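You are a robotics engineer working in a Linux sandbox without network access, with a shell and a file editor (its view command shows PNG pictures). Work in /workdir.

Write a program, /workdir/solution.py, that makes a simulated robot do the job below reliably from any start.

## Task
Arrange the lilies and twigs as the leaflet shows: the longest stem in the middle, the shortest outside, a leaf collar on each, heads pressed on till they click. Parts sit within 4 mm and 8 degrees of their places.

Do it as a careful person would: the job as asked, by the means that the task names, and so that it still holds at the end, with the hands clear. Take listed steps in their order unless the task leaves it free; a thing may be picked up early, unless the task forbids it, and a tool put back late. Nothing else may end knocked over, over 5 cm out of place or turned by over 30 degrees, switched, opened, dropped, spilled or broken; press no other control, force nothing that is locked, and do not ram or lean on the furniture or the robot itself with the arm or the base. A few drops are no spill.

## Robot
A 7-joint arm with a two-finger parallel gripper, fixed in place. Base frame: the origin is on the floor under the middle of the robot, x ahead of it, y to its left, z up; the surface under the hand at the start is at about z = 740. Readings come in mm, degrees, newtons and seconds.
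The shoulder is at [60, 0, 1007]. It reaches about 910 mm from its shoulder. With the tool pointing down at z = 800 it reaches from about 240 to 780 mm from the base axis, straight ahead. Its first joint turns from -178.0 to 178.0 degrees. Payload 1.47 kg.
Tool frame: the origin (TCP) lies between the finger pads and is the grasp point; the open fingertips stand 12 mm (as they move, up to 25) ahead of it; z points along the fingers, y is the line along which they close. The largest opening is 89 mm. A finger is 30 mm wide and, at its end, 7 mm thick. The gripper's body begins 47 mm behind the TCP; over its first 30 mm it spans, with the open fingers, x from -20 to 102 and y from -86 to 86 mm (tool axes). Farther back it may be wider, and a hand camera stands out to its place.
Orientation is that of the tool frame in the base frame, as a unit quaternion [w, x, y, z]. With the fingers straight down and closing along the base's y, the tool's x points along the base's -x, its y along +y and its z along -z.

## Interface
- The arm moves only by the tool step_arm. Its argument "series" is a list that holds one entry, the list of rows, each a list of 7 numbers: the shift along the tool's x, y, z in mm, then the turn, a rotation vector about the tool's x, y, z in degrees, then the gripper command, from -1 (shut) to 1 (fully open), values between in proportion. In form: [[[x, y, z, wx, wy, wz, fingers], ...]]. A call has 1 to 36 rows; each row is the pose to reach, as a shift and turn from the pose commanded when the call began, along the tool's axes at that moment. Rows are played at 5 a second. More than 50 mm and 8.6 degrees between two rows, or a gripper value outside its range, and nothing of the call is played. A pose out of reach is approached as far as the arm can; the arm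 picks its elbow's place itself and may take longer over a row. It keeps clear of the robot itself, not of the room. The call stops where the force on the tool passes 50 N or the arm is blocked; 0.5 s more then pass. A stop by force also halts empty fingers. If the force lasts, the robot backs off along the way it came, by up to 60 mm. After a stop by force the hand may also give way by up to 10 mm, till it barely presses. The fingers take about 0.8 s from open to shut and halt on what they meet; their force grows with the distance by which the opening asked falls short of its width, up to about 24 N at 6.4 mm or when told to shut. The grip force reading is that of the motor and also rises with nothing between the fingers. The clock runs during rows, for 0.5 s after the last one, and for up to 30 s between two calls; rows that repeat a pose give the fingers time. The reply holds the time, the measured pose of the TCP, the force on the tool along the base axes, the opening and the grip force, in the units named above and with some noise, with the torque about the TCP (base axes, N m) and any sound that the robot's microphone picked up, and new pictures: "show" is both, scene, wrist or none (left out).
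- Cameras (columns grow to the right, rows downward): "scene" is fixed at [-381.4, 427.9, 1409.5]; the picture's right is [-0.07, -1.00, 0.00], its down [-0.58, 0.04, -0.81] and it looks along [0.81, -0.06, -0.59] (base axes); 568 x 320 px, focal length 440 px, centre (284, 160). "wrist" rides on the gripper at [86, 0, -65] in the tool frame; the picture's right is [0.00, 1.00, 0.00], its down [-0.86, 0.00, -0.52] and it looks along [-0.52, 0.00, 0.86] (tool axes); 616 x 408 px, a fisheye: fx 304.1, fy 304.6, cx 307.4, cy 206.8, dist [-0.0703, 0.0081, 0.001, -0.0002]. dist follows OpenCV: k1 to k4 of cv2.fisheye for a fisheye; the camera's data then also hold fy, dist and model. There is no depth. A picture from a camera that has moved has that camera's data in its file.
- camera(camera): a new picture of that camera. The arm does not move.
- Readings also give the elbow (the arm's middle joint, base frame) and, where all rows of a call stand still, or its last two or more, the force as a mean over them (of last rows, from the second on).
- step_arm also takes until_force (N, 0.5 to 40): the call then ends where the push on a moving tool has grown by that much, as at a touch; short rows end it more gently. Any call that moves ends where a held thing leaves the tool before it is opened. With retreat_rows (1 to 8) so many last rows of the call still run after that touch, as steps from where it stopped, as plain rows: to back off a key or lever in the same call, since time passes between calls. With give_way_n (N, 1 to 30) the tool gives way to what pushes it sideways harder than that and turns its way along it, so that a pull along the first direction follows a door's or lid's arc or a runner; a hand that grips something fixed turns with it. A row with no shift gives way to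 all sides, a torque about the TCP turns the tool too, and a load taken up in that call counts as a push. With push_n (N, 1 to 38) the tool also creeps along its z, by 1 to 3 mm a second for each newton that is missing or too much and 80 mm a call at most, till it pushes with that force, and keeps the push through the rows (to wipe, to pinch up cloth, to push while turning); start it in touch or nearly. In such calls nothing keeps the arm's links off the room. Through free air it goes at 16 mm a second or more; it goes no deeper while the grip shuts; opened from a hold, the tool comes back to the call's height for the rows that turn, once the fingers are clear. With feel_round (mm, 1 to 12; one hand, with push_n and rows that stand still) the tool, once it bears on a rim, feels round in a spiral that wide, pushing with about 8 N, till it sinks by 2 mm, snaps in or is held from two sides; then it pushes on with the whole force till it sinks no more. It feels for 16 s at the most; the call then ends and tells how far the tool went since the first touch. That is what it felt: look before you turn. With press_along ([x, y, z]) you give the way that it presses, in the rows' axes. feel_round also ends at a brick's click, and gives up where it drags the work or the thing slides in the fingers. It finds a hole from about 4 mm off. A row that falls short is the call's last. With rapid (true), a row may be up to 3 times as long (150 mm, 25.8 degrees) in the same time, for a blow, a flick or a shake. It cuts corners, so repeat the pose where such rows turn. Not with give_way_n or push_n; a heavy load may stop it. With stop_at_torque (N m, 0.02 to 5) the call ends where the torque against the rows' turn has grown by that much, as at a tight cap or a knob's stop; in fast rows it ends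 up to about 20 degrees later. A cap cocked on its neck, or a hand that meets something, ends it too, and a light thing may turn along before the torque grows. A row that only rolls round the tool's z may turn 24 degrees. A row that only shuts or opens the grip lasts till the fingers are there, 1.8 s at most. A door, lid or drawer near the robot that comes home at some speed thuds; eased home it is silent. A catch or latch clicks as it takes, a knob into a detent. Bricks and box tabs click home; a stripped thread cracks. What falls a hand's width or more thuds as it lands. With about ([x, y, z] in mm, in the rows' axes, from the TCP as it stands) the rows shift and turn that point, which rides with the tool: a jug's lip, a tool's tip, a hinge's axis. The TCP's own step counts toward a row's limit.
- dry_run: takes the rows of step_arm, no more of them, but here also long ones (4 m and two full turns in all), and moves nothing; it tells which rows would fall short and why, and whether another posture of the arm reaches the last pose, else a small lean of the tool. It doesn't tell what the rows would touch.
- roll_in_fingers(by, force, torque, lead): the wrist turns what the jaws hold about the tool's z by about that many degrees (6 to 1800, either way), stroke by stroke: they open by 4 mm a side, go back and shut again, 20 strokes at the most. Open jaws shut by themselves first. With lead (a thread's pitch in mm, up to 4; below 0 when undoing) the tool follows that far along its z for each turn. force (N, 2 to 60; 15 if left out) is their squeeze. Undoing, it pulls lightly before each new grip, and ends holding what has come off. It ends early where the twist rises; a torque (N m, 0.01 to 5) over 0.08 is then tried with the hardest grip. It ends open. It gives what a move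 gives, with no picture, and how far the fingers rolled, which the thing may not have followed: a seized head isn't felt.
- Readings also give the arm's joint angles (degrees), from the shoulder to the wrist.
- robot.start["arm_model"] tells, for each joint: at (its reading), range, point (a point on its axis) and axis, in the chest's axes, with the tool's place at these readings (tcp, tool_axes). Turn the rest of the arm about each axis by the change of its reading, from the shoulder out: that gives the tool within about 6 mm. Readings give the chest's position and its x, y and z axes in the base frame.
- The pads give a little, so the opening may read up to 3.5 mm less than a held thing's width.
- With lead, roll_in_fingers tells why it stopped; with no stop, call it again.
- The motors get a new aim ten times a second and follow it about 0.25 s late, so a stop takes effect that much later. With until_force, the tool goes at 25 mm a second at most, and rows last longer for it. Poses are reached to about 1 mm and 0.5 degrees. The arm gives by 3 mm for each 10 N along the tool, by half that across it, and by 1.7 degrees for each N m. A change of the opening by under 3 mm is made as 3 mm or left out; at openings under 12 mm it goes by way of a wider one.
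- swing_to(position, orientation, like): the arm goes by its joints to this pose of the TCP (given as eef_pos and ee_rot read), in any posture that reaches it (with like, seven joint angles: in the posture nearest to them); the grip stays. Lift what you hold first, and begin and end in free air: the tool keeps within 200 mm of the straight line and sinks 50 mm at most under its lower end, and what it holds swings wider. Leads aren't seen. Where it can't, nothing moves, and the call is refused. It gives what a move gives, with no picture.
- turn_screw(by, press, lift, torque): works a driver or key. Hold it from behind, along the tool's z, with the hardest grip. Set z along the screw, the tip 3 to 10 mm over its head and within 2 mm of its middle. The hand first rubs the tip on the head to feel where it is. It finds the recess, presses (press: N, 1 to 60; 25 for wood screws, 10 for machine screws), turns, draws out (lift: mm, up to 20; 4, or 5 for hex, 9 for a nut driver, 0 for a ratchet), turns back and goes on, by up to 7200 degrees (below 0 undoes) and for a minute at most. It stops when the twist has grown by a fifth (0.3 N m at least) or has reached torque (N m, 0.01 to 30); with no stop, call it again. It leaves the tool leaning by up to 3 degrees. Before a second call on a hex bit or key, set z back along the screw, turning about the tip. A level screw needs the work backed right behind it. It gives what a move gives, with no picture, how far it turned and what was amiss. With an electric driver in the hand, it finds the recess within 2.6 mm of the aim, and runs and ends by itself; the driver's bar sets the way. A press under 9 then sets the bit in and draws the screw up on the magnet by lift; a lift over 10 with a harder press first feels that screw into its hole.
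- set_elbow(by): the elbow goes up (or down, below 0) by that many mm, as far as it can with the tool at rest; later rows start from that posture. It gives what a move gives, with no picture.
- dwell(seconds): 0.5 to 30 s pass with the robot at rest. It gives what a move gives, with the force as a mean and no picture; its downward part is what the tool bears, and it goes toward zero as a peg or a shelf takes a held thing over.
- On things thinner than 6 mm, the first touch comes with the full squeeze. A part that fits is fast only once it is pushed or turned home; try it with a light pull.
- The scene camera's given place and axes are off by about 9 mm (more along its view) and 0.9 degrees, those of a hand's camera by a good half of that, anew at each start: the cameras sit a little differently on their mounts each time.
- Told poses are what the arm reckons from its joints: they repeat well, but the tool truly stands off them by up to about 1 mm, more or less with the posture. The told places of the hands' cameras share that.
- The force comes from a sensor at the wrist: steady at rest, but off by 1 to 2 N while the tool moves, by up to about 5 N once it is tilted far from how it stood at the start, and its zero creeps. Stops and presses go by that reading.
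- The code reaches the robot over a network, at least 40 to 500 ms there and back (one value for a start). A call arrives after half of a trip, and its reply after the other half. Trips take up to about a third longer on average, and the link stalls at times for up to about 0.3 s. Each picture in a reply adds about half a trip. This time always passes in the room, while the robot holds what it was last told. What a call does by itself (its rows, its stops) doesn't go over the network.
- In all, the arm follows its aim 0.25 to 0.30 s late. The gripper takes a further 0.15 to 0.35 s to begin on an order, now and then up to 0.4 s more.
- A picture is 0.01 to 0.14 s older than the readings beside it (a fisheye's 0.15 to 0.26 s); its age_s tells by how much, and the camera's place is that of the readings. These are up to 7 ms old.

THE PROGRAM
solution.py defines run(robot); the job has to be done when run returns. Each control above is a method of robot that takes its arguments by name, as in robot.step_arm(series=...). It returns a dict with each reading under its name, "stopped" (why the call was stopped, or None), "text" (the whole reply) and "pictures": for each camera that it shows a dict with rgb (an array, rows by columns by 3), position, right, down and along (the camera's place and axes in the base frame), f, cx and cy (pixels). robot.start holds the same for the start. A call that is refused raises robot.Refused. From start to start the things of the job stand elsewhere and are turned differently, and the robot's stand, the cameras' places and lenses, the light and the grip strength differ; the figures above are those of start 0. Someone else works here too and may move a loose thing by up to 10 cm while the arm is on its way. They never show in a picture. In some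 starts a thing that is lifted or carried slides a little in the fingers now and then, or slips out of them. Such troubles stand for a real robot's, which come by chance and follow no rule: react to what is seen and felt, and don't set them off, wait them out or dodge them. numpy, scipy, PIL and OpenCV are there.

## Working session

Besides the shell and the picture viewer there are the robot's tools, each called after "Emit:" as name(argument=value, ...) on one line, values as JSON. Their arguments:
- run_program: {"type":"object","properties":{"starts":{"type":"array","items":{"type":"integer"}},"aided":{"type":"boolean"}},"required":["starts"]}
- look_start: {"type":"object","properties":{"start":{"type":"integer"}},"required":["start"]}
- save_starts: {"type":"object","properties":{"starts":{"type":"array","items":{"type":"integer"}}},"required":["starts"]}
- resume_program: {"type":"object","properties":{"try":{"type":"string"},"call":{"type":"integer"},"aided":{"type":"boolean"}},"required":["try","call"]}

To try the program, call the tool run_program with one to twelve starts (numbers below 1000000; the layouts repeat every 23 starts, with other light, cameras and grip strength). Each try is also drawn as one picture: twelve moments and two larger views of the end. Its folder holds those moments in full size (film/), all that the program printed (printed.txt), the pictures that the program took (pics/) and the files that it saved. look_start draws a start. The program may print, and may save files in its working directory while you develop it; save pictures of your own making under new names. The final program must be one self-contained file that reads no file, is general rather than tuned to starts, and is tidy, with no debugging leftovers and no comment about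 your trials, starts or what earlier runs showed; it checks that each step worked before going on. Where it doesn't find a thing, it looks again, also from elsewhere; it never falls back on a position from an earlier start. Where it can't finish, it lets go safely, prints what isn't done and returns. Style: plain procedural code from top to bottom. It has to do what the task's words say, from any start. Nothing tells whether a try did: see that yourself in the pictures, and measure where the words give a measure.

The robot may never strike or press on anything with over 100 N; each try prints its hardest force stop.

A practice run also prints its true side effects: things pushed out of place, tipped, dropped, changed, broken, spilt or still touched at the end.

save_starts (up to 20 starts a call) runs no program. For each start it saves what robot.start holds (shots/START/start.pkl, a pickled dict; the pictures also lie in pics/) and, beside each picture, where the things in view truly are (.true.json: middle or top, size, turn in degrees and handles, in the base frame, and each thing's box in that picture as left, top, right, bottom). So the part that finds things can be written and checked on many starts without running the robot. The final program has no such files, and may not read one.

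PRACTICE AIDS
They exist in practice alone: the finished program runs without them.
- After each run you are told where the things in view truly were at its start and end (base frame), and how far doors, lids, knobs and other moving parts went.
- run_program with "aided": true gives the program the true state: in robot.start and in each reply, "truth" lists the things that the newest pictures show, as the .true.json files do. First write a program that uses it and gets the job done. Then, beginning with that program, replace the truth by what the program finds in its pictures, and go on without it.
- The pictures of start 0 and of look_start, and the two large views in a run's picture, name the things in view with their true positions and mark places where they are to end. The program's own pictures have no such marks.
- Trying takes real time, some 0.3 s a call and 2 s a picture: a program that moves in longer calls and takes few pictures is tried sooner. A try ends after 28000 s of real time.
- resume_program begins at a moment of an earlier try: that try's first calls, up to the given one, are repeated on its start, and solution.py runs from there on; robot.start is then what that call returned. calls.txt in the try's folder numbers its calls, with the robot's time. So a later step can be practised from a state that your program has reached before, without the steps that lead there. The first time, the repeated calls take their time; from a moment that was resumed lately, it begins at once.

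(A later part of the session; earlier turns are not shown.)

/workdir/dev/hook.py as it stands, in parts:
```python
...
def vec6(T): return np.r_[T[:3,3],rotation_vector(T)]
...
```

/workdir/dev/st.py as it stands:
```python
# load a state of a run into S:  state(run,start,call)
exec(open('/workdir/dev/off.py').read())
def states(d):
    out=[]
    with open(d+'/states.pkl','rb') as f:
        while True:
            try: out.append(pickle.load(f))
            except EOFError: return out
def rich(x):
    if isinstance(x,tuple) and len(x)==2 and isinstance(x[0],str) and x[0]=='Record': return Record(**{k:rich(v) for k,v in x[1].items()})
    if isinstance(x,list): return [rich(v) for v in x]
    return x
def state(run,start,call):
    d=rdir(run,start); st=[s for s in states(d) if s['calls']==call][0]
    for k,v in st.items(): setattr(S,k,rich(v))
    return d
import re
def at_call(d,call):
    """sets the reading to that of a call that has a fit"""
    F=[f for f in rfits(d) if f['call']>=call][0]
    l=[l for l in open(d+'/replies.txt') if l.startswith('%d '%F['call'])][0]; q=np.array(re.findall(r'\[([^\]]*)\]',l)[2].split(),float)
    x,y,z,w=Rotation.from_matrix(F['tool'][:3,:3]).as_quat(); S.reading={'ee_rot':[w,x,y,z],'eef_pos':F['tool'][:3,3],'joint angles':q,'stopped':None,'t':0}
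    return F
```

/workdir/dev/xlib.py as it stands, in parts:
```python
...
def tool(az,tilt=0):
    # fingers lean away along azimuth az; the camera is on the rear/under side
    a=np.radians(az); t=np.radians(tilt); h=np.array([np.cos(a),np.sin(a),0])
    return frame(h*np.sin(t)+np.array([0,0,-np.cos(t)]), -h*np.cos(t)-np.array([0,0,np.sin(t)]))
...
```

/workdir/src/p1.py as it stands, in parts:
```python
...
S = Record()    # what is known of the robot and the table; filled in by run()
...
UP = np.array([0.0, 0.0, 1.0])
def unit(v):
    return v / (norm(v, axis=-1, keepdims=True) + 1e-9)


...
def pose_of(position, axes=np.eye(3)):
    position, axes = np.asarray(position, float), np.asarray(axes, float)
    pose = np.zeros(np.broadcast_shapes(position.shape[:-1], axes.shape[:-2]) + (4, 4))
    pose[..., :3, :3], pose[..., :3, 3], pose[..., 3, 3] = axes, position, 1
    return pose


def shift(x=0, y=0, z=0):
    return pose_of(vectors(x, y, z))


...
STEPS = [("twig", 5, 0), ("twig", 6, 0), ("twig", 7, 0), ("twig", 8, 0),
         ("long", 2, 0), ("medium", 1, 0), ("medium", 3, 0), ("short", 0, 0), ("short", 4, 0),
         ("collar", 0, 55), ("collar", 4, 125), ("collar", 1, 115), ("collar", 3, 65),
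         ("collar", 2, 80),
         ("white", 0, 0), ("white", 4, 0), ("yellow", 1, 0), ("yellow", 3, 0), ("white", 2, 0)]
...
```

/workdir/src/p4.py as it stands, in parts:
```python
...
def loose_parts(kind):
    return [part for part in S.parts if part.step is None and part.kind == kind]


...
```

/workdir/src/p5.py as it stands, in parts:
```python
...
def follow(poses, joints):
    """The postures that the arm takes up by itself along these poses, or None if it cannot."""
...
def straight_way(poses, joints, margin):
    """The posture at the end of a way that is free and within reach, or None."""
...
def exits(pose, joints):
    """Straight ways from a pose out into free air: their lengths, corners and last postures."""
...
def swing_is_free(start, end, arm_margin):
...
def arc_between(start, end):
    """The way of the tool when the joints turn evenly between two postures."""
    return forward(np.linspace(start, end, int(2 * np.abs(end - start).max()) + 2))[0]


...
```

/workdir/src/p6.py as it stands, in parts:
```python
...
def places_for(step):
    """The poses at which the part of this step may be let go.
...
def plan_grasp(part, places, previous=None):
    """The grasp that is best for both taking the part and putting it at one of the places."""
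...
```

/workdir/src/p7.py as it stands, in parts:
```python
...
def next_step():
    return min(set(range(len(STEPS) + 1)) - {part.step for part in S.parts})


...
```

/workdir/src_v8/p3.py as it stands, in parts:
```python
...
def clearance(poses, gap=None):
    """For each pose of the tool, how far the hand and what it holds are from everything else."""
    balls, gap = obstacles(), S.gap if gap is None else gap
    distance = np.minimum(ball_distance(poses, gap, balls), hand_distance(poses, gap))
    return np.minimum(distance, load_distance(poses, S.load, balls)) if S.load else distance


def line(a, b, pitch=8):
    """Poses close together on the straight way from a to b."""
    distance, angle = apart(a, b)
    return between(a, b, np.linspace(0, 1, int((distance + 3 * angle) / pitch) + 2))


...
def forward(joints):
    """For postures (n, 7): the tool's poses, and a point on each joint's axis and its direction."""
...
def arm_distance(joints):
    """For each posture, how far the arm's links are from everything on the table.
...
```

Emit:
run_program(starts=[83,89,91,73,77,78], aided=true)

```text
start 83: the program ran to its end; ended at 1527 s after 458 calls; force stops 0; side effects: none; picture: runs/031_start83/film.png
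truly, at the start (base frame, mm): wooden flower stand middle [384.0, 385.0, 773.0], turned -41.0 degrees; short green stem middle [97.0, 625.0, 796.0], turned -40.0 degrees; green leaf collar middle [378.0, 227.0, 755.0], turned -8.0 degrees; medium green stem middle [136.0, 671.0, 808.0], turned -40.0 degrees; green leaf collar middle [585.0, 344.0, 755.0], turned -41.0 degrees; long green stem middle [182.0, 632.0, 821.0], turned -40.0 degrees; green leaf collar middle [525.0, 439.0, 755.0], turned -52.0 degrees; medium green stem middle [189.0, 548.0, 808.0], turned -40.0 degrees; green leaf collar middle [721.0, -1.0, 755.0], turned -129.0 degrees; short green stem middle [143.0, 586.0, 796.0], turned -40.0 degrees; green leaf collar middle [458.0, 43.0, 755.0], turned 124.0 degrees; brown willow twig middle [198.0, 718.0, 852.0], turned -40.0 degrees; brown willow twig middle [267.0, 661.0, 852.0], turned -40.0 degrees; brown willow twig middle [249.0, 779.0, 852.0], turned -40.0 degrees; brown willow twig middle [318.0, 721.0, 852.0], turned -40.0 degrees; white lily head middle [688.0, 185.0, 767.0], turned -113.0 degrees
truly, at the end (base frame, mm): wooden flower stand middle [384.0, 385.0, 773.0], turned -41.0 degrees; short green stem middle [265.0, 459.0, 827.0], turned -51.0 degrees; green leaf collar middle [476.0, 275.0, 840.0], turned -98.0 degrees; medium green stem middle [423.0, 321.0, 840.0], turned -20.0 degrees; green leaf collar middle [426.0, 318.0, 866.0], turned -157.0 degrees; long green stem middle [369.0, 369.0, 853.0], turned -66.0 degrees; green leaf collar middle [525.0, 439.0, 755.0], turned -52.0 degrees; medium green stem middle [315.0, 415.0, 840.0], turned -67.0 degrees; green leaf collar middle [263.0, 462.0, 840.0], turned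 11.0 degrees; short green stem middle [474.0, 277.0, 827.0], turned -82.0 degrees; green leaf collar middle [313.0, 416.0, 866.0], turned 74.0 degrees; brown willow twig middle [382.0, 445.0, 883.0], turned 66.0 degrees; brown willow twig middle [325.0, 495.0, 882.0], turned 61.0 degrees; brown willow twig middle [501.0, 341.0, 882.0], turned 48.0 degrees; brown willow twig middle [444.0, 391.0, 883.0], turned -57.0 degrees; white lily head middle [688.0, 185.0, 767.0], turned -113.0 degrees
Giving up: there is no free way to the next place.
Not done: the leaf collar at socket 3.
Not done: the white head at socket 1.
Not done: the white head at socket 5.
Not done: the yellow head at socket 2.
Not done: the yellow head at socket 4.
Not done: the white head at socket 3.

start 89: the program ran to its end; ended at 2111 s after 694 calls; force stops 0; side effects: none; picture: runs/031_start89/film.png
truly, at the start (base frame, mm): wooden flower stand middle [547.0, 21.0, 773.0], turned -117.0 degrees; short green stem middle [406.0, 385.0, 796.0], turned -84.0 degrees; green leaf collar middle [465.0, -323.0, 767.0], turned 174.0 degrees; medium green stem middle [466.0, 391.0, 808.0], turned -84.0 degrees; green leaf collar middle [297.0, -347.0, 755.0], turned -107.0 degrees; long green stem middle [472.0, 331.0, 821.0], turned -84.0 degrees; green leaf collar middle [339.0, -7.0, 755.0], turned -54.0 degrees; medium green stem middle [418.0, 266.0, 808.0], turned -84.0 degrees; green leaf collar middle [479.0, -198.0, 755.0], turned -178.0 degrees; short green stem middle [412.0, 325.0, 796.0], turned -84.0 degrees; green leaf collar middle [674.0, -280.0, 755.0], turned -33.0 degrees; brown willow twig middle [543.0, 381.0, 852.0], turned -84.0 degrees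; brown willow twig middle [552.0, 292.0, 852.0], turned -84.0 degrees; brown willow twig middle [622.0, 389.0, 852.0], turned -84.0 degrees; brown willow twig middle [631.0, 300.0, 852.0], turned -84.0 degrees; white lily head middle [271.0, -178.0, 752.0], turned 34.0 degrees
truly, at the end (base frame, mm): wooden flower stand middle [547.0, 21.0, 773.0], turned -117.0 degrees; green leaf collar middle [591.0, 158.0, 840.0], turned -61.0 degrees; medium green stem middle [560.0, 95.0, 840.0], turned -96.0 degrees; green leaf collar middle [561.0, 98.0, 866.0], turned 177.0 degrees; long green stem middle [527.0, 31.0, 853.0], turned -155.0 degrees; green leaf collar middle [527.0, 32.0, 891.0], turned 143.0 degrees; medium green stem middle [495.0, -32.0, 840.0], turned -142.0 degrees; green leaf collar middle [463.0, -95.0, 840.0], turned 7.0 degrees; green leaf collar middle [492.0, -35.0, 866.0], turned 131.0 degrees; brown willow twig middle [569.0, -35.0, 883.0], turned -59.0 degrees; brown willow twig middle [605.0, 39.0, 883.0], turned -40.0 degrees; brown willow twig middle [534.0, -103.0, 882.0], turned -76.0 degrees; brown willow twig middle [639.0, 106.0, 882.0], turned -28.0 degrees; white lily head middle [271.0, -178.0, 752.0], turned 34.0 degrees; yellow lily head middle [489.0, -41.0, 921.0], turned -116.0 degrees; white lily head middle [597.0, 169.0, 895.0], turned 2.0 degrees
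Giving up: there is no free way to the next place.
Not done: the white head at socket 3.

start 91: the program ran to its end; ended at 1590 s after 617 calls; force stops 0; side effects: none; picture: runs/031_start91/film.png
truly, at the start (base frame, mm): wooden flower stand middle [414.0, 356.0, 773.0], turned -27.0 degrees; short green stem middle [47.0, 520.0, 796.0], turned -47.0 degrees; green leaf collar middle [684.0, -78.0, 755.0], turned -34.0 degrees; medium green stem middle [91.0, 560.0, 808.0], turned -47.0 degrees; green leaf collar middle [661.0, 347.0, 755.0], turned 153.0 degrees; long green stem middle [132.0, 516.0, 821.0], turned -47.0 degrees; green leaf collar middle [780.0, 115.0, 767.0], turned 145.0 degrees; medium green stem middle [128.0, 431.0, 808.0], turned -47.0 degrees; green leaf collar middle [392.0, 166.0, 755.0], turned -41.0 degrees; short green stem middle [88.0, 475.0, 796.0], turned -47.0 degrees; green leaf collar middle [562.0, 162.0, 767.0], turned 163.0 degrees; brown willow twig middle [159.0, 599.0, 852.0], turned -47.0 degrees; brown willow twig middle [220.0, 533.0, 852.0], turned -47.0 degrees; brown willow twig middle [217.0, 653.0, 852.0], turned -47.0 degrees; brown willow twig middle [278.0, 587.0, 852.0], turned -47.0 degrees; white lily head middle [729.0, 65.0, 766.0], turned 32.0 degrees
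truly, at the end (base frame, mm): wooden flower stand middle [414.0, 356.0, 773.0], turned -27.0 degrees; green leaf collar middle [277.0, 400.0, 840.0], turned -152.0 degrees; green leaf collar middle [404.0, 336.0, 891.0], turned -129.0 degrees; long green stem middle [404.0, 336.0, 853.0], turned -61.0 degrees; green leaf collar middle [337.0, 370.0, 866.0], turned -91.0 degrees; medium green stem middle [468.0, 304.0, 840.0], turned 3.0 degrees; green leaf collar middle [472.0, 302.0, 866.0], turned -140.0 degrees; green leaf collar middle [532.0, 272.0, 840.0], turned 96.0 degrees; brown willow twig middle [471.0, 378.0, 883.0], turned 7.0 degrees; brown willow twig middle [398.0, 414.0, 883.0], turned 21.0 degrees; brown willow twig middle [539.0, 343.0, 882.0], turned -16.0 degrees; brown willow twig middle [330.0, 448.0, 882.0], turned -39.0 degrees; white lily head middle [267.0, 406.0, 895.0], turned 36.0 degrees; yellow lily head middle [330.0, 373.0, 921.0], turned 154.0 degrees; white lily head middle [404.0, 336.0, 947.0], turned 153.0 degrees; yellow lily head middle [478.0, 299.0, 921.0], turned 93.0 degrees
All twigs, stems, collars and heads are in place.

start 73: the program ran to its end; ended at 2243 s after 736 calls; force stops 0; side effects: none; picture: runs/031_start73/film.png
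truly, at the start (base frame, mm): wooden flower stand middle [437.0, -43.0, 773.0], turned -90.0 degrees; short green stem middle [320.0, 370.0, 796.0], turned -105.0 degrees; green leaf collar middle [326.0, -177.0, 755.0], turned 159.0 degrees; medium green stem middle [378.0, 355.0, 808.0], turned -105.0 degrees; green leaf collar middle [403.0, -517.0, 755.0], turned -15.0 degrees; long green stem middle [363.0, 297.0, 821.0], turned -105.0 degrees; green leaf collar middle [527.0, -86.0, 755.0], turned -95.0 degrees; medium green stem middle [290.0, 254.0, 808.0], turned -105.0 degrees; green leaf collar middle [319.0, -440.0, 767.0], turned 16.0 degrees; short green stem middle [305.0, 312.0, 796.0], turned -105.0 degrees; green leaf collar middle [588.0, -289.0, 755.0], turned 97.0 degrees; brown willow twig middle [447.0, 319.0, 852.0], turned -105.0 degrees; brown willow twig middle [425.0, 232.0, 852.0], turned -105.0 degrees; brown willow twig middle [524.0, 299.0, 852.0], turned -105.0 degrees; brown willow twig middle [502.0, 212.0, 852.0], turned -105.0 degrees; white lily head middle [223.0, -101.0, 753.0], turned 54.0 degrees
truly, at the end (base frame, mm): wooden flower stand middle [400.0, -1.0, 773.0], turned -89.0 degrees; short green stem middle [320.0, 370.0, 796.0], turned -105.0 degrees; green leaf collar middle [326.0, -177.0, 755.0], turned 159.0 degrees; medium green stem middle [378.0, 354.0, 808.0], turned -104.0 degrees; green leaf collar middle [403.0, -517.0, 755.0], turned -15.0 degrees; long green stem middle [501.0, 214.0, 821.0], turned -105.0 degrees; green leaf collar middle [527.0, -86.0, 755.0], turned -95.0 degrees; medium green stem middle [447.0, 321.0, 808.0], turned -121.0 degrees; green leaf collar middle [319.0, -440.0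, 767.0], turned 16.0 degrees; short green stem middle [305.0, 312.0, 796.0], turned -105.0 degrees; green leaf collar middle [588.0, -289.0, 755.0], turned 97.0 degrees; brown willow twig middle [366.0, 295.0, 852.0], turned -58.0 degrees; brown willow twig middle [425.0, 231.0, 852.0], turned -105.0 degrees; brown willow twig middle [444.0, 39.0, 883.0], turned 146.0 degrees; brown willow twig middle [452.0, 149.0, 770.0], turned -65.0 degrees; white lily head middle [298.0, -602.0, 755.0], turned 101.0 degrees
Giving up: the twig has been moved.
Not done: the twig at socket 6.
Not done: the twig at socket 8.
Not done: the twig at socket 9.
Not done: the long stem at socket 3.
Not done: the medium stem at socket 2.
Not done: the medium stem at socket 4.
Not done: the short stem at socket 1.
Not done: the short stem at socket 5.
Not done: the leaf collar at socket 1.
Not done: the leaf collar at socket 5.
Not done: the leaf collar at socket 2.
Not done: the leaf collar at socket 4.
Not done: the leaf collar at socket 3.
Not done: the white head at socket 1.
Not done: the white head at socket 5.
Not done: the yellow head at socket 2.
Not done: the yellow head at socket 4.
Not done: the white head at socket 3.

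start 77: the program ran to its end; ended at 1805 s after 638 calls; force stops 0; side effects: none; picture: runs/031_start77/film.png
truly, at the start (base frame, mm): wooden flower stand middle [439.0, 297.0, 773.0], turned -142.0 degrees; short green stem middle [159.0, 422.0, 796.0], turned -40.0 degrees; green leaf collar middle [501.0, 80.0, 755.0], turned 53.0 degrees; medium green stem middle [198.0, 468.0, 808.0], turned -40.0 degrees; green leaf collar middle [549.0, 81.0, 747.0], turned 52.0 degrees; long green stem middle [244.0, 430.0, 821.0], turned -40.0 degrees; green leaf collar middle [721.0, -99.0, 767.0], turned -46.0 degrees; medium green stem middle [251.0, 345.0, 808.0], turned -40.0 degrees; green leaf collar middle [425.0, 40.0, 755.0], turned -44.0 degrees; short green stem middle [205.0, 384.0, 796.0], turned -40.0 degrees; green leaf collar middle [690.0, -24.0, 767.0], turned -134.0 degrees; brown willow twig middle [259.0, 516.0, 852.0], turned -40.0 degrees; brown willow twig middle [329.0, 458.0, 852.0], turned -40.0 degrees; brown willow twig middle [310.0, 577.0, 852.0], turned -40.0 degrees; brown willow twig middle [380.0, 519.0, 852.0], turned -40.0 degrees; white lily head middle [833.0, 40.0, 767.0], turned -43.0 degrees
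truly, at the end (base frame, mm): wooden flower stand middle [439.0, 297.0, 773.0], turned -142.0 degrees; short green stem middle [534.0, 401.0, 827.0], turned -78.0 degrees; green leaf collar middle [367.0, 268.0, 866.0], turned 104.0 degrees; medium green stem middle [482.0, 359.0, 840.0], turned -85.0 degrees; green leaf collar middle [426.0, 315.0, 891.0], turned -59.0 degrees; long green stem middle [425.0, 315.0, 853.0], turned -76.0 degrees; green leaf collar middle [314.0, 226.0, 840.0], turned 159.0 degrees; medium green stem middle [369.0, 270.0, 840.0], turned -47.0 degrees; green leaf collar middle [485.0, 362.0, 866.0], turned 151.0 degrees; short green stem middle [317.0, 228.0, 827.0], turned -79.0 degrees; green leaf collar middle [537.0, 403.0, 840.0], turned -87.0 degrees; brown willow twig middle [375.0, 190.0, 882.0], turned -36.0 degrees; brown willow twig middle [498.0, 286.0, 883.0], turned -39.0 degrees; brown willow twig middle [435.0, 237.0, 883.0], turned -38.0 degrees; brown willow twig middle [559.0, 336.0, 882.0], turned -19.0 degrees; white lily head middle [546.0, 411.0, 895.0], turned 100.0 degrees
All twigs, stems, collars and heads are in place.

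start 78: the program ran to its end; ended at 1713 s after 618 calls; force stops 0; side effects: none; picture: runs/031_start78/film.png
truly, at the start (base frame, mm): wooden flower stand middle [388.0, -160.0, 773.0], turned -116.0 degrees; short green stem middle [423.0, 175.0, 796.0], turned -90.0 degrees; green leaf collar middle [218.0, -497.0, 755.0], turned 154.0 degrees; medium green stem middle [483.0, 175.0, 808.0], turned -90.0 degrees; green leaf collar middle [320.0, -600.0, 767.0], turned -84.0 degrees; long green stem middle [483.0, 115.0, 821.0], turned -90.0 degrees; green leaf collar middle [609.0, -503.0, 755.0], turned -55.0 degrees; medium green stem middle [423.0, 55.0, 808.0], turned -90.0 degrees; green leaf collar middle [616.0, -159.0, 755.0], turned 102.0 degrees; short green stem middle [423.0, 115.0, 796.0], turned -90.0 degrees; green leaf collar middle [407.0, -375.0, 767.0], turned -162.0 degrees; brown willow twig middle [559.0, 158.0, 852.0], turned -90.0 degrees; brown willow twig middle [560.0, 68.0, 852.0], turned -90.0 degrees; brown willow twig middle [639.0, 159.0, 852.0], turned -90.0 degrees; brown willow twig middle [639.0, 69.0, 852.0], turned -90.0 degrees; white lily head middle [528.0, -563.0, 766.0], turned 94.0 degrees
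truly, at the end (base frame, mm): wooden flower stand middle [388.0, -160.0, 773.0], turned -116.0 degrees; green leaf collar middle [430.0, -23.0, 840.0], turned -62.0 degrees; green leaf collar middle [305.0, -278.0, 840.0], turned -174.0 degrees; long green stem middle [368.0, -151.0, 853.0], turned -132.0 degrees; green leaf collar middle [368.0, -150.0, 891.0], turned 143.0 degrees; green leaf collar middle [400.0, -83.0, 866.0], turned 177.0 degrees; green leaf collar middle [335.0, -218.0, 866.0], turned -53.0 degrees; brown willow twig middle [376.0, -285.0, 882.0], turned -82.0 degrees; brown willow twig middle [410.0, -216.0, 883.0], turned -70.0 degrees; brown willow twig middle [445.0, -144.0, 883.0], turned -55.0 degrees; brown willow twig middle [479.0, -74.0, 882.0], turned -39.0 degrees; white lily head middle [300.0, -289.0, 895.0], turned 180.0 degrees; yellow lily head middle [332.0, -225.0, 921.0], turned 120.0 degrees; white lily head middle [435.0, -12.0, 895.0], turned -56.0 degrees; yellow lily head middle [404.0, -77.0, 921.0], turned 120.0 degrees; white lily head middle [368.0, -150.0, 947.0], turned 123.0 degrees
All twigs, stems, collars and heads are in place.
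```

```bash
cd /workdir && for s in 83 89 91 73 77 78; do echo "--- $s"; ./sm 31 $s | cut -c1-200; done
```

```text
--- 83
world call 26 t 90.2 mount [-1
s3 #107  g6.8 e e
s7 #210  g6.0 e e
s13 #368  !there is no free way to the next place 
s13 #374  U !there is no free way to the next place 
s13 #382  U U !there is no free way to the next place 
s13 #390  U U !there is no free way to the next place 
s13 #396  U U !there is no free way to the next place 
s13 #402  U U !there is no free way to the next place 
s13 #408  U U !there is no free way to the next place 
s13 #414  U U !there is no free way to the next place 
s13 #420  U U !there is no free way to the next place 
s13 #426  U U !there is no free way to the next place 
s13 #432  U U !there is no free way to the next place 
s13 #438  U U !there is no free way to the next place 
s13 #444  U U U !there is no free way to the next place 
s13 #451  U U U !there is no free way to the next place 
--- 89
world call 34 t 99.1 mount [-2
s0 #34  g83.6
s17 #489  g48.5
s18 #540  U U U !there is no free way to the next place 
s18 #552  U U U !there is no free way to the next place 
s18 #563  U U U !there is no free way to the next place 
s18 #574  U U U !there is no free way to the next place 
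s18 #585  U U U !there is no free way to the next place 
s18 #596  U U U !there is no free way to the next place 
s18 #607  U U U !there is no free way to the next place 
s18 #618  U U U !there is no free way to the next place 
s18 #629  U U U !there is no free way to the next place 
s18 #640  U U U !there is no free way to the next place 
s18 #651  U U U !there is no free way to the next place 
s18 #662  U U U !there is no free way to the next place 
s18 #673  U U U !there is no free way to the next place 
s18 #684  U U !there is no free way to the next place 
--- 91
world call 29 t 82.1 mount [2.
s0 #29  GONE-white f !the white head has been moved 
s7 #198  g6.0 e e
s14 #379  g56.0 U e e
s18 #504  g56.0
s18 #527  g56.0 e e e e e e e e e e e e !the white head does not go in 
s18 #583  e e e
s19 #610 
--- 73
world call 38 t 107.3 mount [4
s0 #38  g49.2 U
s0 #70  U FIX !the stand has been moved 
s0 #85  g35.2
s0 #104  g6.9 e !a twig is not in its place 
s0 #136  f f f f f f f f f f f f g6.0 !the arm did not get where it was sent 
s0 #166  e [183 None ['heard: thud']] U !a twig is not in its place 
s0 #201  f f f f f f f f f f f f f f f f f f f f f f f f g6.9 e
s1 #242  GONE-twig f !the twig cannot be taken as it lies 
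s2 #268  g6.0 e g6.9 [309 stopped in row 5: the held thing left the tool; the commanded pose is now the measured] !the twig slipped out of the fingers 
s0 #309  f f f f f f f !the twig is not where it was 
s0 #318  f f f f f f f f f f f f f f f f f f f f f f f f f f f g5.5 e U !a twig is not in its place 
s0 #367  f f g7.6 e e e e e e e e e e e e e !the twig does not go in 
s0 #427  e !a twig is not in its place 
s0 #454  f f f f f g7.1 e e e
s2 #509  g6.0 e e e e e e e e e e e e e g6.9 e g6.0 e g6.0 e e g6.0 e g6.9 e g6.0 e e e e e !no twig can be taken as it lies 
s0 #723  f f f f f f f f f f f f f f f GONE-twig f f f f f f f f f !the twig has been moved 
--- 77
world call 26 t 78.6 mount [7.
s5 #137  g6.0 e e
s13 #340  g84.0 !the arm did not get where it was sent 
s13 #356  U e
s14 #378  N67.0 N67.3
s15 #418  !the white head cannot be taken as it lies 
s18 #518  g56.0 U
s19 #576  U U
s19 #610  N15.4 N15.7
s19 #621 
--- 78
world call 30 t 83.9 mount [4.
s0 #30  g49.6
s7 #219  g6.0 e e
s18 #556  g48.0
s19 #608  U
```

```bash
cd /workdir && ./lg 31 83 13 | head -30; sed -n '366,392p' runs/031_start83/replies.txt | cut -c1-170; ./lg 31 89 18 | head -32;  sed -n '538,556p' runs/031_start89/replies.txt | cut -c1-170
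```

```text
=== step 13 [('collar', 2, 80)] call 368 t 1204 real 983
plan collar [525.8 439.4 752.8] n 7 (([12., 14., 45., 4., 2.]), '66+74', ([9.2, 52.9, 22.8, 74.6, 27.6, 67.7, -116.3]))
 fit part collar #374 p136 d [-0. -0.1 -0.5 1. -0.9 0.3] score 0.80 ERR [1.2 0.4 0.6] tilt 1/0 yaw 128/-52.0
plan collar [526.2 439.4 752.3] n 4 (([12., 14., 30., 4., 2.]), '101+41', ([-3. , 57.4, 50.4, 78.2, -11.8, 61.8, -90.2]))
TROUBLE there is no free way to the next place 
=== step 13 [('collar', 2, 80)] call 374 t 1229 real 1009
plan collar [526.2 439.4 752.3] n 4 (([12., 14., 30., 4., 2.]), '85+41', ([-3. , 57.4, 50.4, 78.2, -11.8, 61.8, -90.2]))
untwist [-11.8 -18.6 34.6 86.9 11.2 107.1 -11.1] [36.1 -14. 0. 87. 0. 106. 0. ]
 stage [-0.4 -0.1 0.2 0. 0.2 -0. -0.2] None
 stage [-1.7 0. 1.2 -0.1 0.4 0.1 -0.4] None
TROUBLE there is no free way to the next place 
=== step 13 [('collar', 2, 80)] call 382 t 1259 real 1026
plan collar [526.2 439.4 752.3] n 4 (([12., 14., 30., 4., 2.]), '85+41', ([-3. , 57.4, 50.4, 78.2, -11.8, 61.8, -90.2]))
untwist [47.7 -8. 9.6 86.9 -9.1 106.6 -81.1] [-3. -14. 50.4 87. 0. 106. -90.2]
 stage [2.8 0.4 -2.2 -0.2 -0.5 0.1 0.6] None
 stage [-1.2 -0.3 0.7 -0.1 0.4 0. -0.1] None
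untwist [-25.8 -21.9 42.7 86.2 15.9 108.7 -16.1] [36.1 -14. 0. 87. 0. 106. 0. ]
 stage [-0.8 0.1 0.6 -0.3 0. 0.2 -0.3] None
 stage [-1.4 -0.1 1. 0.1 0.2 -0.1 -0.4] None
TROUBLE there is no free way to the next place 
=== step 13 [('collar', 2, 80)] call 390 t 1286 real 1042
plan collar [526.2 439.4 752.3] n 4 (([12., 14., -30., -4., 2.]), '82+26', ([-3. , 57.5, 50.4, 78.1, -11.8, 61.8, 89.8]))
untwist [34. -8.6 21.5 87. -7.5 106.5 97. ] [-3. -14. 50.4 87. 0. 106. 89.8]
 stage [0.8 0.2 -0.6 0. -0.2 0. 0.3] None
untwist [7.6 -15.2 21.7 86.7 5.6 106.4 -5.6] [36.1 -14. 0. 87. 0. 106. 0. ]
 stage [-3.1 -0.2 2.3 0.3 0.7 -0.3 -0.5] None
TROUBLE there is no free way to the next place 
=== step 13 [('collar', 2, 80)] call 396 t 1307 real 1054
plan collar [526.2 439.4 752.3] n 4 (([12., 14., -30., -4., 2.]), '82+26', ([-3. , 57.5, 50.4, 78.1, -11.8, 61.8, 89.8]))
untwist [32.6 -8.4 22.7 86.5 -7. 106.9 96.7] [-3. -14. 50.4 87. 0. 106. 89.8]
365 1192.9 [417.6, 312.8, 877.6] [-0.2, 0.3, 0.4] 24.4 0.0 [ 18.   1.  22. 136.   5.  31.  14.] None []
366 1196.6 [409.5, 301.6, 941.8] [-0.3, 0.4, 0.6] 24.4 0.0 [ 18.  -8.  21. 134.   9.  42.  10.] None []
367 1199.3 [421.8, 272.0, 937.5] [-0.2, 0.4, 0.2] 24.4 0.0 [ 17. -10.  18. 135.  11.  42.   5.] None []
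368 1203.7 [396.6, 331.0, 945.4] [-0.3, 0.2, 0.5] 24.4 0.1 [ 20.  -7.  24. 131.   8.  43.  16.] None []
369 1212.8 [396.8, 330.7, 1036.0] [-0.5, 0.3, 0.3] 24.4 0.0 [ 19. -12.  22. 121.   9.  58.  15.] None []
370 1218.0 [583.3, 363.2, 1003.7] [-0.2, 0.4, 0.6] 24.4 0.0 [   4.   47.   29.   57.   23.   89. -103.] None []
371 1220.1 [583.3, 362.3, 855.1] [-0.1, 0.1, 0.6] 24.4 0.0 [   3.   53.   28.   71.   22.   73. -113.] None []
372 1221.5 [562.1, 391.4, 818.3] [-0.5, 0.4, 0.4] 24.4 0.1 [   6.   54.   28.   75.   23.   66. -114.] None []
373 1224.3 [587.9, 408.9, 819.6] [-0.3, 0.2, 0.3] 24.4 0.1 [  10.   62.   28.   61.   20.   72. -110.] None []
374 1228.6 [536.8, 371.7, 818.0] [-0.3, 0.2, 0.3] 24.4 0.1 [   2.   48.   30.   86.   24.   62. -117.] None []
375 1236.6 [556.4, 346.1, 849.8] [-0.2, 0.2, 0.5] 24.4 0.0 [  -0.   47.   30.   82.   24.   68. -116.] None []
376 1242.5 [577.1, 317.9, 885.2] [-0.2, 0.1, 0.5] 24.4 0.0 [  -3.   46.   29.   77.   23.   75. -115.] None []
377 1244.3 [576.7, 317.9, 975.5] [-0.4, 0.1, 0.2] 24.4 0.1 [  -3.   42.   31.   71.   23.   84. -109.] None []
378 1248.1 [298.0, 302.8, 1197.5] [-0.3, 0.3, 0.2] 24.4 0.0 [  9. -11.  42.  87.  -3. 106. -87.] None []
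379 1253.8 [354.9, 214.5, 1232.7] [-0.2, 0.2, 0.2] 24.4 0.1 [-12. -19.  35.  87.  11. 107. -11.] None []
380 1255.6 [350.7, 210.7, 1240.8] [-0.5, 0.3, 0.3] 24.4 0.0 [ 12. -16.  18.  87.   6. 106.  -6.] None []
381 1257.2 [355.3, 214.7, 1233.0] [-0.3, 0.2, 0.4] 24.4 0.1 [ 34. -14.   1.  87.   0. 106.  -0.] None []
382 1259.3 [370.3, 192.5, 1232.8] [0.0, 0.1, 0.5] 24.4 0.1 [ 32. -14.  -1.  87.  -0. 106.  -0.] None []
383 1262.8 [369.6, 192.7, 1277.3] [-0.3, 0.2, 0.2] 24.4 0.0 [ 32.  -8.  -0.  73.   0. 115.  -0.] None []
384 1270.1 [298.3, 303.2, 1196.6] [-0.3, 0.1, 0.3] 24.4 0.1 [ 48.  -8.  10.  87.  -9. 107. -81.] None []
385 1271.9 [296.3, 298.2, 1205.6] [-0.3, 0.2, 0.2] 24.4 0.0 [ 25. -11.  28.  87.  -5. 106. -85.] None []
386 1273.7 [297.8, 303.1, 1197.2] [-0.3, 0.3, 0.2] 24.4 0.0 [ -4. -14.  51.  87.   0. 106. -90.] None []
387 1279.5 [355.8, 214.8, 1232.4] [-0.3, 0.3, 0.3] 24.4 0.0 [-26. -22.  43.  86.  16. 109. -16.] None []
388 1281.3 [346.7, 206.7, 1247.8] [-0.3, 0.3, 0.1] 24.4 0.2 [  4. -18.  22.  86.   8. 108.  -8.] None []
389 1283.2 [355.7, 214.4, 1232.9] [-0.3, 0.2, 0.2] 24.4 0.0 [ 35. -14.   1.  87.   0. 106.  -0.] None []
390 1285.5 [382.9, 169.8, 1233.2] [-0.4, 0.0, 0.4] 24.4 0.0 [ 31. -14.  -3.  87.  -0. 106.   1.] None []
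391 1288.9 [382.7, 169.1, 1277.8] [-0.5, 0.1, 0.2] 24.4 0.0 [ 31.  -8.  -2.  73.  -0. 115.   0.] None []
=== step 18 [('white', 2, 0)] call 540 t 1597 real 1280
plan white [269.8 -178. 751.5] n 1 (([61.5, 56. , -45. , 0. , 0. ]), '50+10', ([57. , 74.1, -95.8, 133.3, 51.7, 88.9, 121.3]))
untwist [-72.8 3.3 24.1 86.3 9.6 107.4 111.5] [57. -14. -95.8 87. 0. 106. 121.3]
 stage [0.3 -0.3 -0.2 0.3 -0.1 -0.2 -0.1] None
 stage [-3.5 0.5 2.8 0.1 0.4 0. -0.6] None
 stage [-0.1 -0.2 0.1 -0.1 -0.2 0.1 0.1] None
untwist [57.9 -34.2 -50.2 84.7 -29. 114.9 28.9] [-29. -14. 0. 87. 0. 106. 0.]
 stage [-0.1 -0.2 0. 0.2 0.1 -0. -0. ] None
 stage [1.5 -0.1 -1. 0.3 -0.6 -0.2 0.4] None
untwist [-14.7 -14.5 11.7 86.8 3.1 106.2 -3.1] [0.7 -14. 0. 87. 0. 106. 0. ]
 stage [-0.3 -0.3 0.2 0.4 0.2 -0.3 -0.1] None
TROUBLE there is no free way to the next place 
=== step 18 [('white', 2, 0)] call 552 t 1637 real 1298
plan white [269.8 -178. 751.5] n 1 (([61.5, 56. , -45. , 0. , 0. ]), '50+7', ([57. , 74.1, -95.8, 133.3, 51.7, 88.9, 121.3]))
untwist [-27.8 2.8 -22.9 87. 11.6 107.2 109.7] [57. -14. -95.8 87. 0. 106. 121.3]
 stage [-1.9 0.2 1.8 0.2 -0.1 0. -0.2] None
 stage [0.1 -1.1 0.5 -0.2 -0.7 0.2 1. ] None
untwist [57.6 -34. -50.2 84.8 -28.7 114.8 28.6] [-29. -14. 0. 87. 0. 106. 0.]
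 stage [0.1 -0.3 -0.1 0.3 -0.2 -0.2 -0.1] None
 stage [1.2 -0.2 -0.9 0.2 -0.5 -0.1 0.2] None
untwist [-15. -14.2 11.8 86.7 3.3 106.3 -3.3] [0.6 -14. 0. 87. 0. 106. 0. ]
 stage [-0.1 -0.3 0. 0.4 -0.1 -0.2 -0.1] None
TROUBLE there is no free way to the next place 
=== step 18 [('white', 2, 0)] call 563 t 1672 real 1317
plan white [269.8 -178. 751.5] n 1 (([61.5, 56. , -45. , 0. , 0. ]), '50+7', ([57. , 74.1, -95.8, 133.3, 51.7, 88.9, 121.3]))
untwist [-27.8 3.1 -23. 86.6 11.9 107.3 109.3] [57. -14. -95.8 87. 0. 106. 121.3]
 stage [-2. 0.3 1.6 0.1 0.2 -0.1 -0.1] None
 stage [-0.3 -0.9 0.8 -0.1 -0.7 0.1 0.8] None
untwist [58.1 -33.8 -50.5 84.4 -28.9 115.2 28.3] [-29. -14. 0. 87. 0. 106. 0.]
 stage [-0. -0.1 0.1 0.2 -0.2 -0.1 0. ] None
 stage [1.5 -0.1 -1.1 0.1 -0.4 -0.1 0.2] None
untwist [-14.8 -14.5 11.7 86.9 3. 106.2 -2.9] [0.5 -14. 0. 87. 0. 106. 0. ]
537 1589.5 [488.4, -35.1, 962.1] [-0.8, -0.1, -0.1] 68.1 0.1 [-38.  -9.  50. 131. -39.  63. -59.] None []
538 1593.2 [481.8, 7.4, 1011.5] [-0.8, -0.4, -0.6] 68.1 0.1 [-34. -12.  51. 125. -33.  72. -62.] None []
539 1594.8 [513.7, 8.6, 1014.0] [-0.6, -0.1, -0.4] 68.1 0.0 [-35.  -3.  54. 118. -39.  76. -59.] None []
540 1596.9 [449.5, 5.4, 1009.0] [-0.6, -0.1, -0.3] 68.1 0.0 [-32. -21.  48. 132. -27.  69. -66.] None []
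541 1600.2 [449.6, 5.4, 1009.0] [-0.6, -0.1, -0.3] 24.8 0.0 [-32. -21.  48. 131. -27.  69. -66.] None []
542 1608.5 [432.0, -135.5, 1113.8] [-0.3, 0.1, 0.2] 24.8 0.1 [-59. -20.  34. 110.   5.  86.  10.] None []
543 1613.9 [361.4, -282.5, 1124.7] [0.2, 0.2, 0.4] 24.8 0.2 [-73.   3.  24.  86.  10. 107. 112.] None []
544 1615.9 [359.6, -265.8, 1159.4] [-0.2, 0.1, 0.4] 24.8 0.0 [-29.  -3. -16.  87.   6. 107. 115.] None []
545 1617.7 [350.5, -267.9, 1172.2] [-0.2, 0.1, 0.3] 24.8 0.1 [ 10.  -8. -53.  87.   4. 106. 118.] None []
546 1619.8 [361.6, -282.6, 1124.0] [0.0, -0.1, 0.5] 24.8 0.1 [ 57. -14. -96.  87.  -0. 106. 121.] None []
547 1624.5 [360.1, -233.0, 1205.0] [0.0, -0.1, 0.3] 24.8 0.1 [ 43. -30. -58.  87. -16. 108.  72.] None []
548 1627.8 [379.7, -178.0, 1232.7] [0.0, -0.2, 0.3] 24.8 0.0 [ 58. -34. -50.  85. -29. 115.  29.] None []
549 1629.7 [347.1, -157.8, 1273.0] [-0.1, 0.0, 0.3] 24.8 0.0 [ 14. -24. -25.  86. -14. 110.  14.] None []
550 1631.5 [379.4, -177.1, 1231.7] [0.1, -0.2, 0.0] 24.8 0.0 [-28. -14.  -1.  87.  -1. 106.   0.] None []
551 1635.4 [424.7, 4.0, 1234.3] [0.0, -0.3, 0.1] 24.8 0.0 [-15. -14.  12.  87.   3. 106.  -3.] None []
552 1637.0 [424.7, 4.2, 1232.6] [0.1, -0.2, 0.2] 24.8 0.1 [  0. -14.   0.  87.   0. 106.  -0.] None []
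553 1641.0 [423.9, 4.2, 1277.7] [-0.1, -0.1, 0.1] 24.8 0.0 [  0.  -9.   0.  73.   0. 114.   0.] None []
554 1646.8 [410.0, -155.7, 1229.1] [-0.4, -0.2, 0.1] 24.8 0.0 [-16.  -7. -12.  80.   7. 111.  55.] None []
555 1650.8 [361.5, -281.7, 1123.6] [0.0, -0.1, 0.6] 24.8 0.1 [-28.   3. -23.  87.  12. 107. 110.] None []
```

View /workdir/runs/031_start89/film.png

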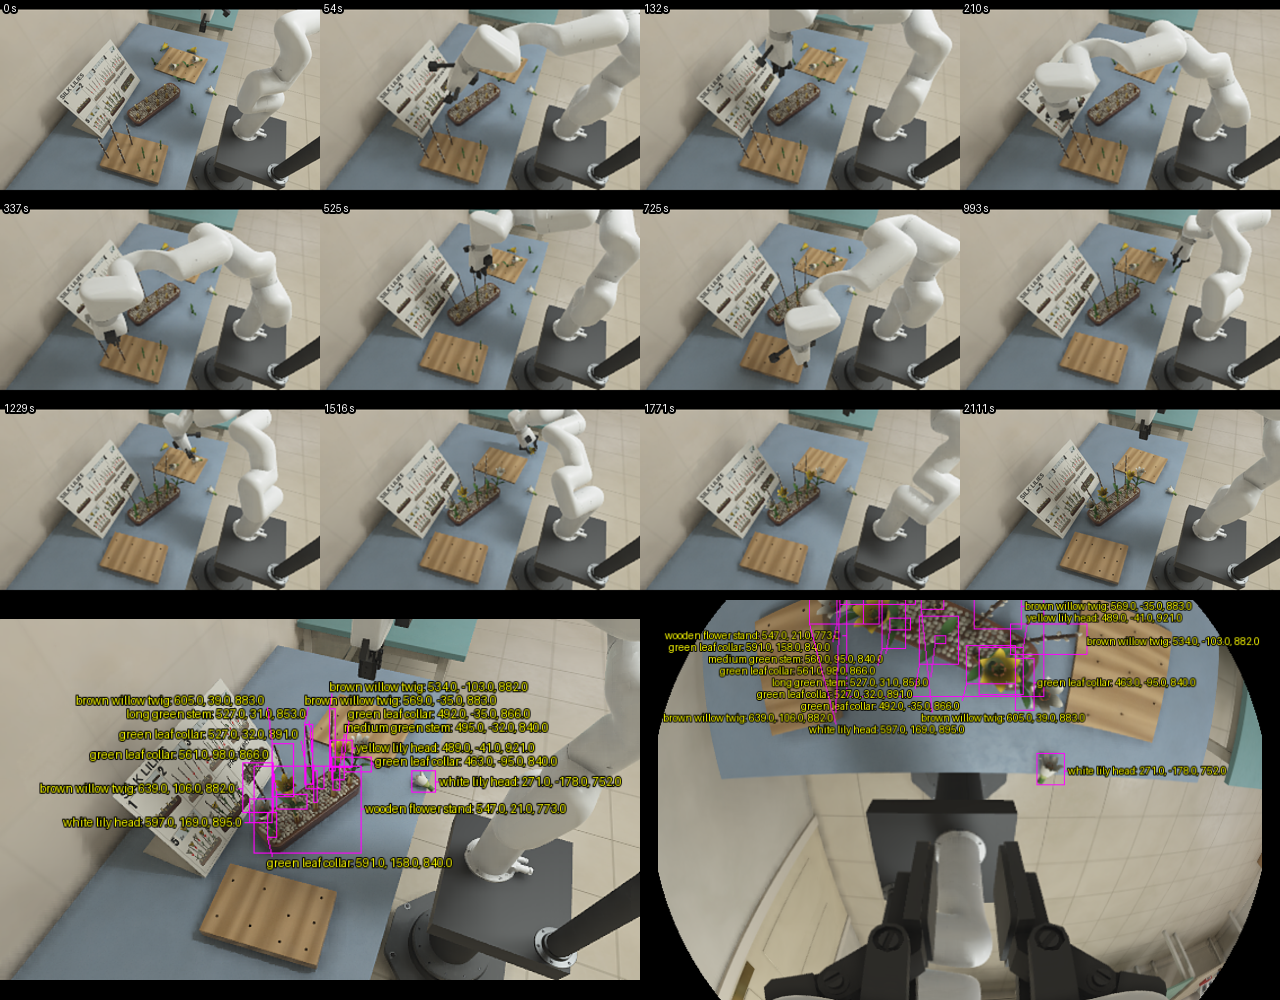

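```bash
cd /workdir && cat > dev/t33.py <<'EOF'
exec(open('/workdir/dev/st.py').read())
run,start,call=map(int,sys.argv[1:4]); d=state(run,start,call); S.gap=S.order=25
step=next_step(); kind=STEPS[step][0]
for part in loose_parts(kind):
    g=plan_grasp(part,places_for(step)); goal=g.tool@shift(z=-70)
    print(g.style,g.joints,vec6(goal),'clear',clearance(goal[None]),'arm',arm_distance(g.joints[None]))
    W=exits(goal,g.joints)
    for w in W: print(' in',w[0],w[1][-1][:3,3],w[2],arm_distance(w[2][None]))
    for back in (0,50):
        c=goal@shift(z=-back); print('back',back,clearance(line(goal,c)).round(0),straight_way(line(goal,c),g.joints,0))
        for slant in (0,.7):
            e=pose_of(300*(UP-slant*unit(goal[:3,3]*[1,1,0])))@c; L=line(c,e,30); print('  ',clearance(L).round(0),follow(line(c,e),g.joints) is not None)
    q=np.array([g.joints[0],-14,g.joints[2],87,0,106,g.joints[6]]); hub=forward(q[None])[0][0]
    for w in W:
        J=np.linspace(q,w[2],20); T=forward(J)[0]; print(' swing',swing_is_free(q,w[2],15),clearance(T).min().round(0),arm_distance(J).min().round(0),norm(T[:,:2,3],axis=1).min().round(0),end=' ')
        arc=arc_between(q,w[2]); corners=[*w[1][::-1],goal]; P=follow(np.vstack([arc[::4],*map(line,corners,corners[1:])]),q); print(None if P is None else (P[-1],arm_distance(P).min().round(0)))
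EOF
python dev/t33.py 31 83 382; python dev/t33.py 31 89 552
```

```text
(np.float64(12.0), 14, np.int64(30), np.int64(4), 2) [ -3.03  57.45  50.4   78.18 -11.77  61.75 -90.2 ] [ 554.53  403.85  829.82  -66.73 -136.08  -17.62] clear [12.95] arm [36.77]
back 0 [13. 13.] [ -3.03  57.45  50.4   78.18 -11.77  61.75 -90.2 ]
   [13.  3.  3. -5. -5.  8. 26. 43. 45. 45. 45. 45.] False
   [13. -5. -5. -5. -5. -5. -2. 19. 39. 45. 45. 45. 45. 45.] True
back 50 [13. 13. 12. 12. 12. 12. 12. 12.] [ -4.72  55.04  51.65  74.29 -10.54  68.22 -91.  ]
   [12.  8.  2. 12. 31. 39. 45. 45. 45. 45. 45.] False
   [12.  2. -4. -5.  1. -5. 12. 36. 45. 45. 45. 45. 45. 45.] True
(np.float64(61.5), 56, np.int64(-45), np.int64(0), 0) [ 56.96  74.13 -95.81 133.33  51.69  88.86 121.35] [ 330.88 -183.45  838.71  -21.85 -155.28    5.06] clear [27.73] arm [52.7]
 in 0 [ 330.88 -183.45  838.71] [ 56.96  74.13 -95.81 133.33  51.69  88.86 121.35] [52.7]
 in 40 [ 330.88 -183.45  878.71] [  57.34   72.57 -101.41  131.27   46.82   92.54  121.04] [87.11]
 in 90 [ 330.88 -183.45  928.71] [  57.12   70.45 -107.7   127.46   41.18   97.28  120.55] [133.36]
 in 150 [ 330.88 -183.45  988.71] [  55.98   67.3  -114.    121.14   35.17  103.12  119.92] [176.05]
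 in 220 [ 330.88 -183.45 1058.71] [  53.62   62.57 -119.41  111.43   29.21  110.19  119.26] [231.8]
 in 300 [ 330.88 -183.45 1138.71] [  49.39   55.55 -122.64   96.95   23.71  118.99  118.91] [300.62]
 in 68.0 [ 306.39 -169.87  878.71] [  62.15   73.54 -103.67  136.79   46.14   92.4   120.06] [90.39]
 in 153.0 [ 275.78 -152.9   928.71] [  67.56   73.88 -113.99  139.24   38.52   97.6   118.19] [141.42]
 in 255.0 [ 239.05 -132.53  988.71] [  71.96   74.81 -126.18  139.28   28.76  104.41  115.27] [208.47]
 in 374.0 [ 196.2  -108.77 1058.71] [  74.56   74.75 -138.96  135.46   17.27  112.28  110.89] [289.16]
 in 50 [ 350.73 -183.12  884.6 ] [  55.58   71.96 -100.87  127.19   46.71   94.    122.86] [88.03]
 in 90 [ 350.73 -183.12  924.6 ] [  55.4    70.08 -105.63  124.15   42.4    97.76  122.53] [119.05]
 in 140 [ 350.73 -183.12  974.6 ] [  54.6    67.38 -110.79  119.16   37.48  102.57  122.1 ] [153.44]
 in 200 [ 350.73 -183.12 1034.6 ] [  52.82   63.48 -115.64  111.46   32.3   108.58  121.65] [201.71]
 in 270 [ 350.73 -183.12 1104.6 ] [  49.56   57.83 -119.19   99.92   27.23  116.09  121.37] [263.21]
 in 350 [ 350.73 -183.12 1184.6 ] [  43.24   49.67 -119.44   82.34   22.72  126.01  121.75] [312.25]
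 in 118.0 [ 326.24 -169.54  924.6 ] [  60.17   71.27 -108.29  129.68   41.46   97.61  121.36] [126.66]
 in 203.0 [ 295.63 -152.57  974.6 ] [  64.86   71.04 -117.74  130.96   34.47  102.7   119.23] [176.99]
 in 305.0 [ 258.9 -132.2 1034.6] [  68.75   70.83 -128.58  129.77   25.74  109.23  116.12] [242.46]
 in 424.0 [ 216.05 -108.45 1104.6 ] [  71.41   69.39 -139.74  124.81   15.57  116.88  111.74] [316.6]
back 0 [28. 28.] [ 56.96  74.13 -95.81 133.33  51.69  88.86 121.35]
   [28. 34. 45. 45. 45. 45. 45. 45. 45. 45. 45.] True
   [28. 40. 45. 45. 45. 45. 45. 45. 45. 45. 45. 45. 45. 45.] True
back 50 [28. 28. 28. 25. 23. 23. 23. 23.] [  55.58   71.96 -100.87  127.19   46.71   94.    122.86]
   [23. 34. 45. 45. 45. 45. 45. 45. 45. 45. 45.] True
   [23. 42. 45. 45. 45. 45. 45. 45. 45. 45. 45. 45. 45. 45.] True
 swing False 4.0 53.0 378.0 (array([ 57.01,   7.85, -84.76, 138.06,  -4.15,  61.72, 169.52]), np.float64(53.0))
 swing True 28.0 87.0 378.0 None
 swing True 45.0 133.0 378.0 None
 swing True 45.0 176.0 378.0 None
 swing True 45.0 232.0 378.0 None
 swing True 45.0 253.0 378.0 None
 swing True 37.0 90.0 350.0 None
 swing True 45.0 140.0 315.0 None
 swing True 45.0 202.0 273.0 None
 swing True 45.0 253.0 224.0 None
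 swing True 18.0 88.0 396.0 None
 swing True 40.0 119.0 396.0 None
 swing True 45.0 153.0 396.0 None
 swing True 45.0 202.0 396.0 None
 swing True 45.0 253.0 396.0 None
 swing True 45.0 253.0 396.0 (array([ 59.47,  46.65, -91.09, 136.06,  33.18,  71.32, 137.43]), np.float64(53.0))
 swing True 45.0 127.0 368.0 None
 swing True 45.0 177.0 333.0 None
 swing True 45.0 234.0 291.0 None
 swing True 45.0 253.0 242.0 None
```

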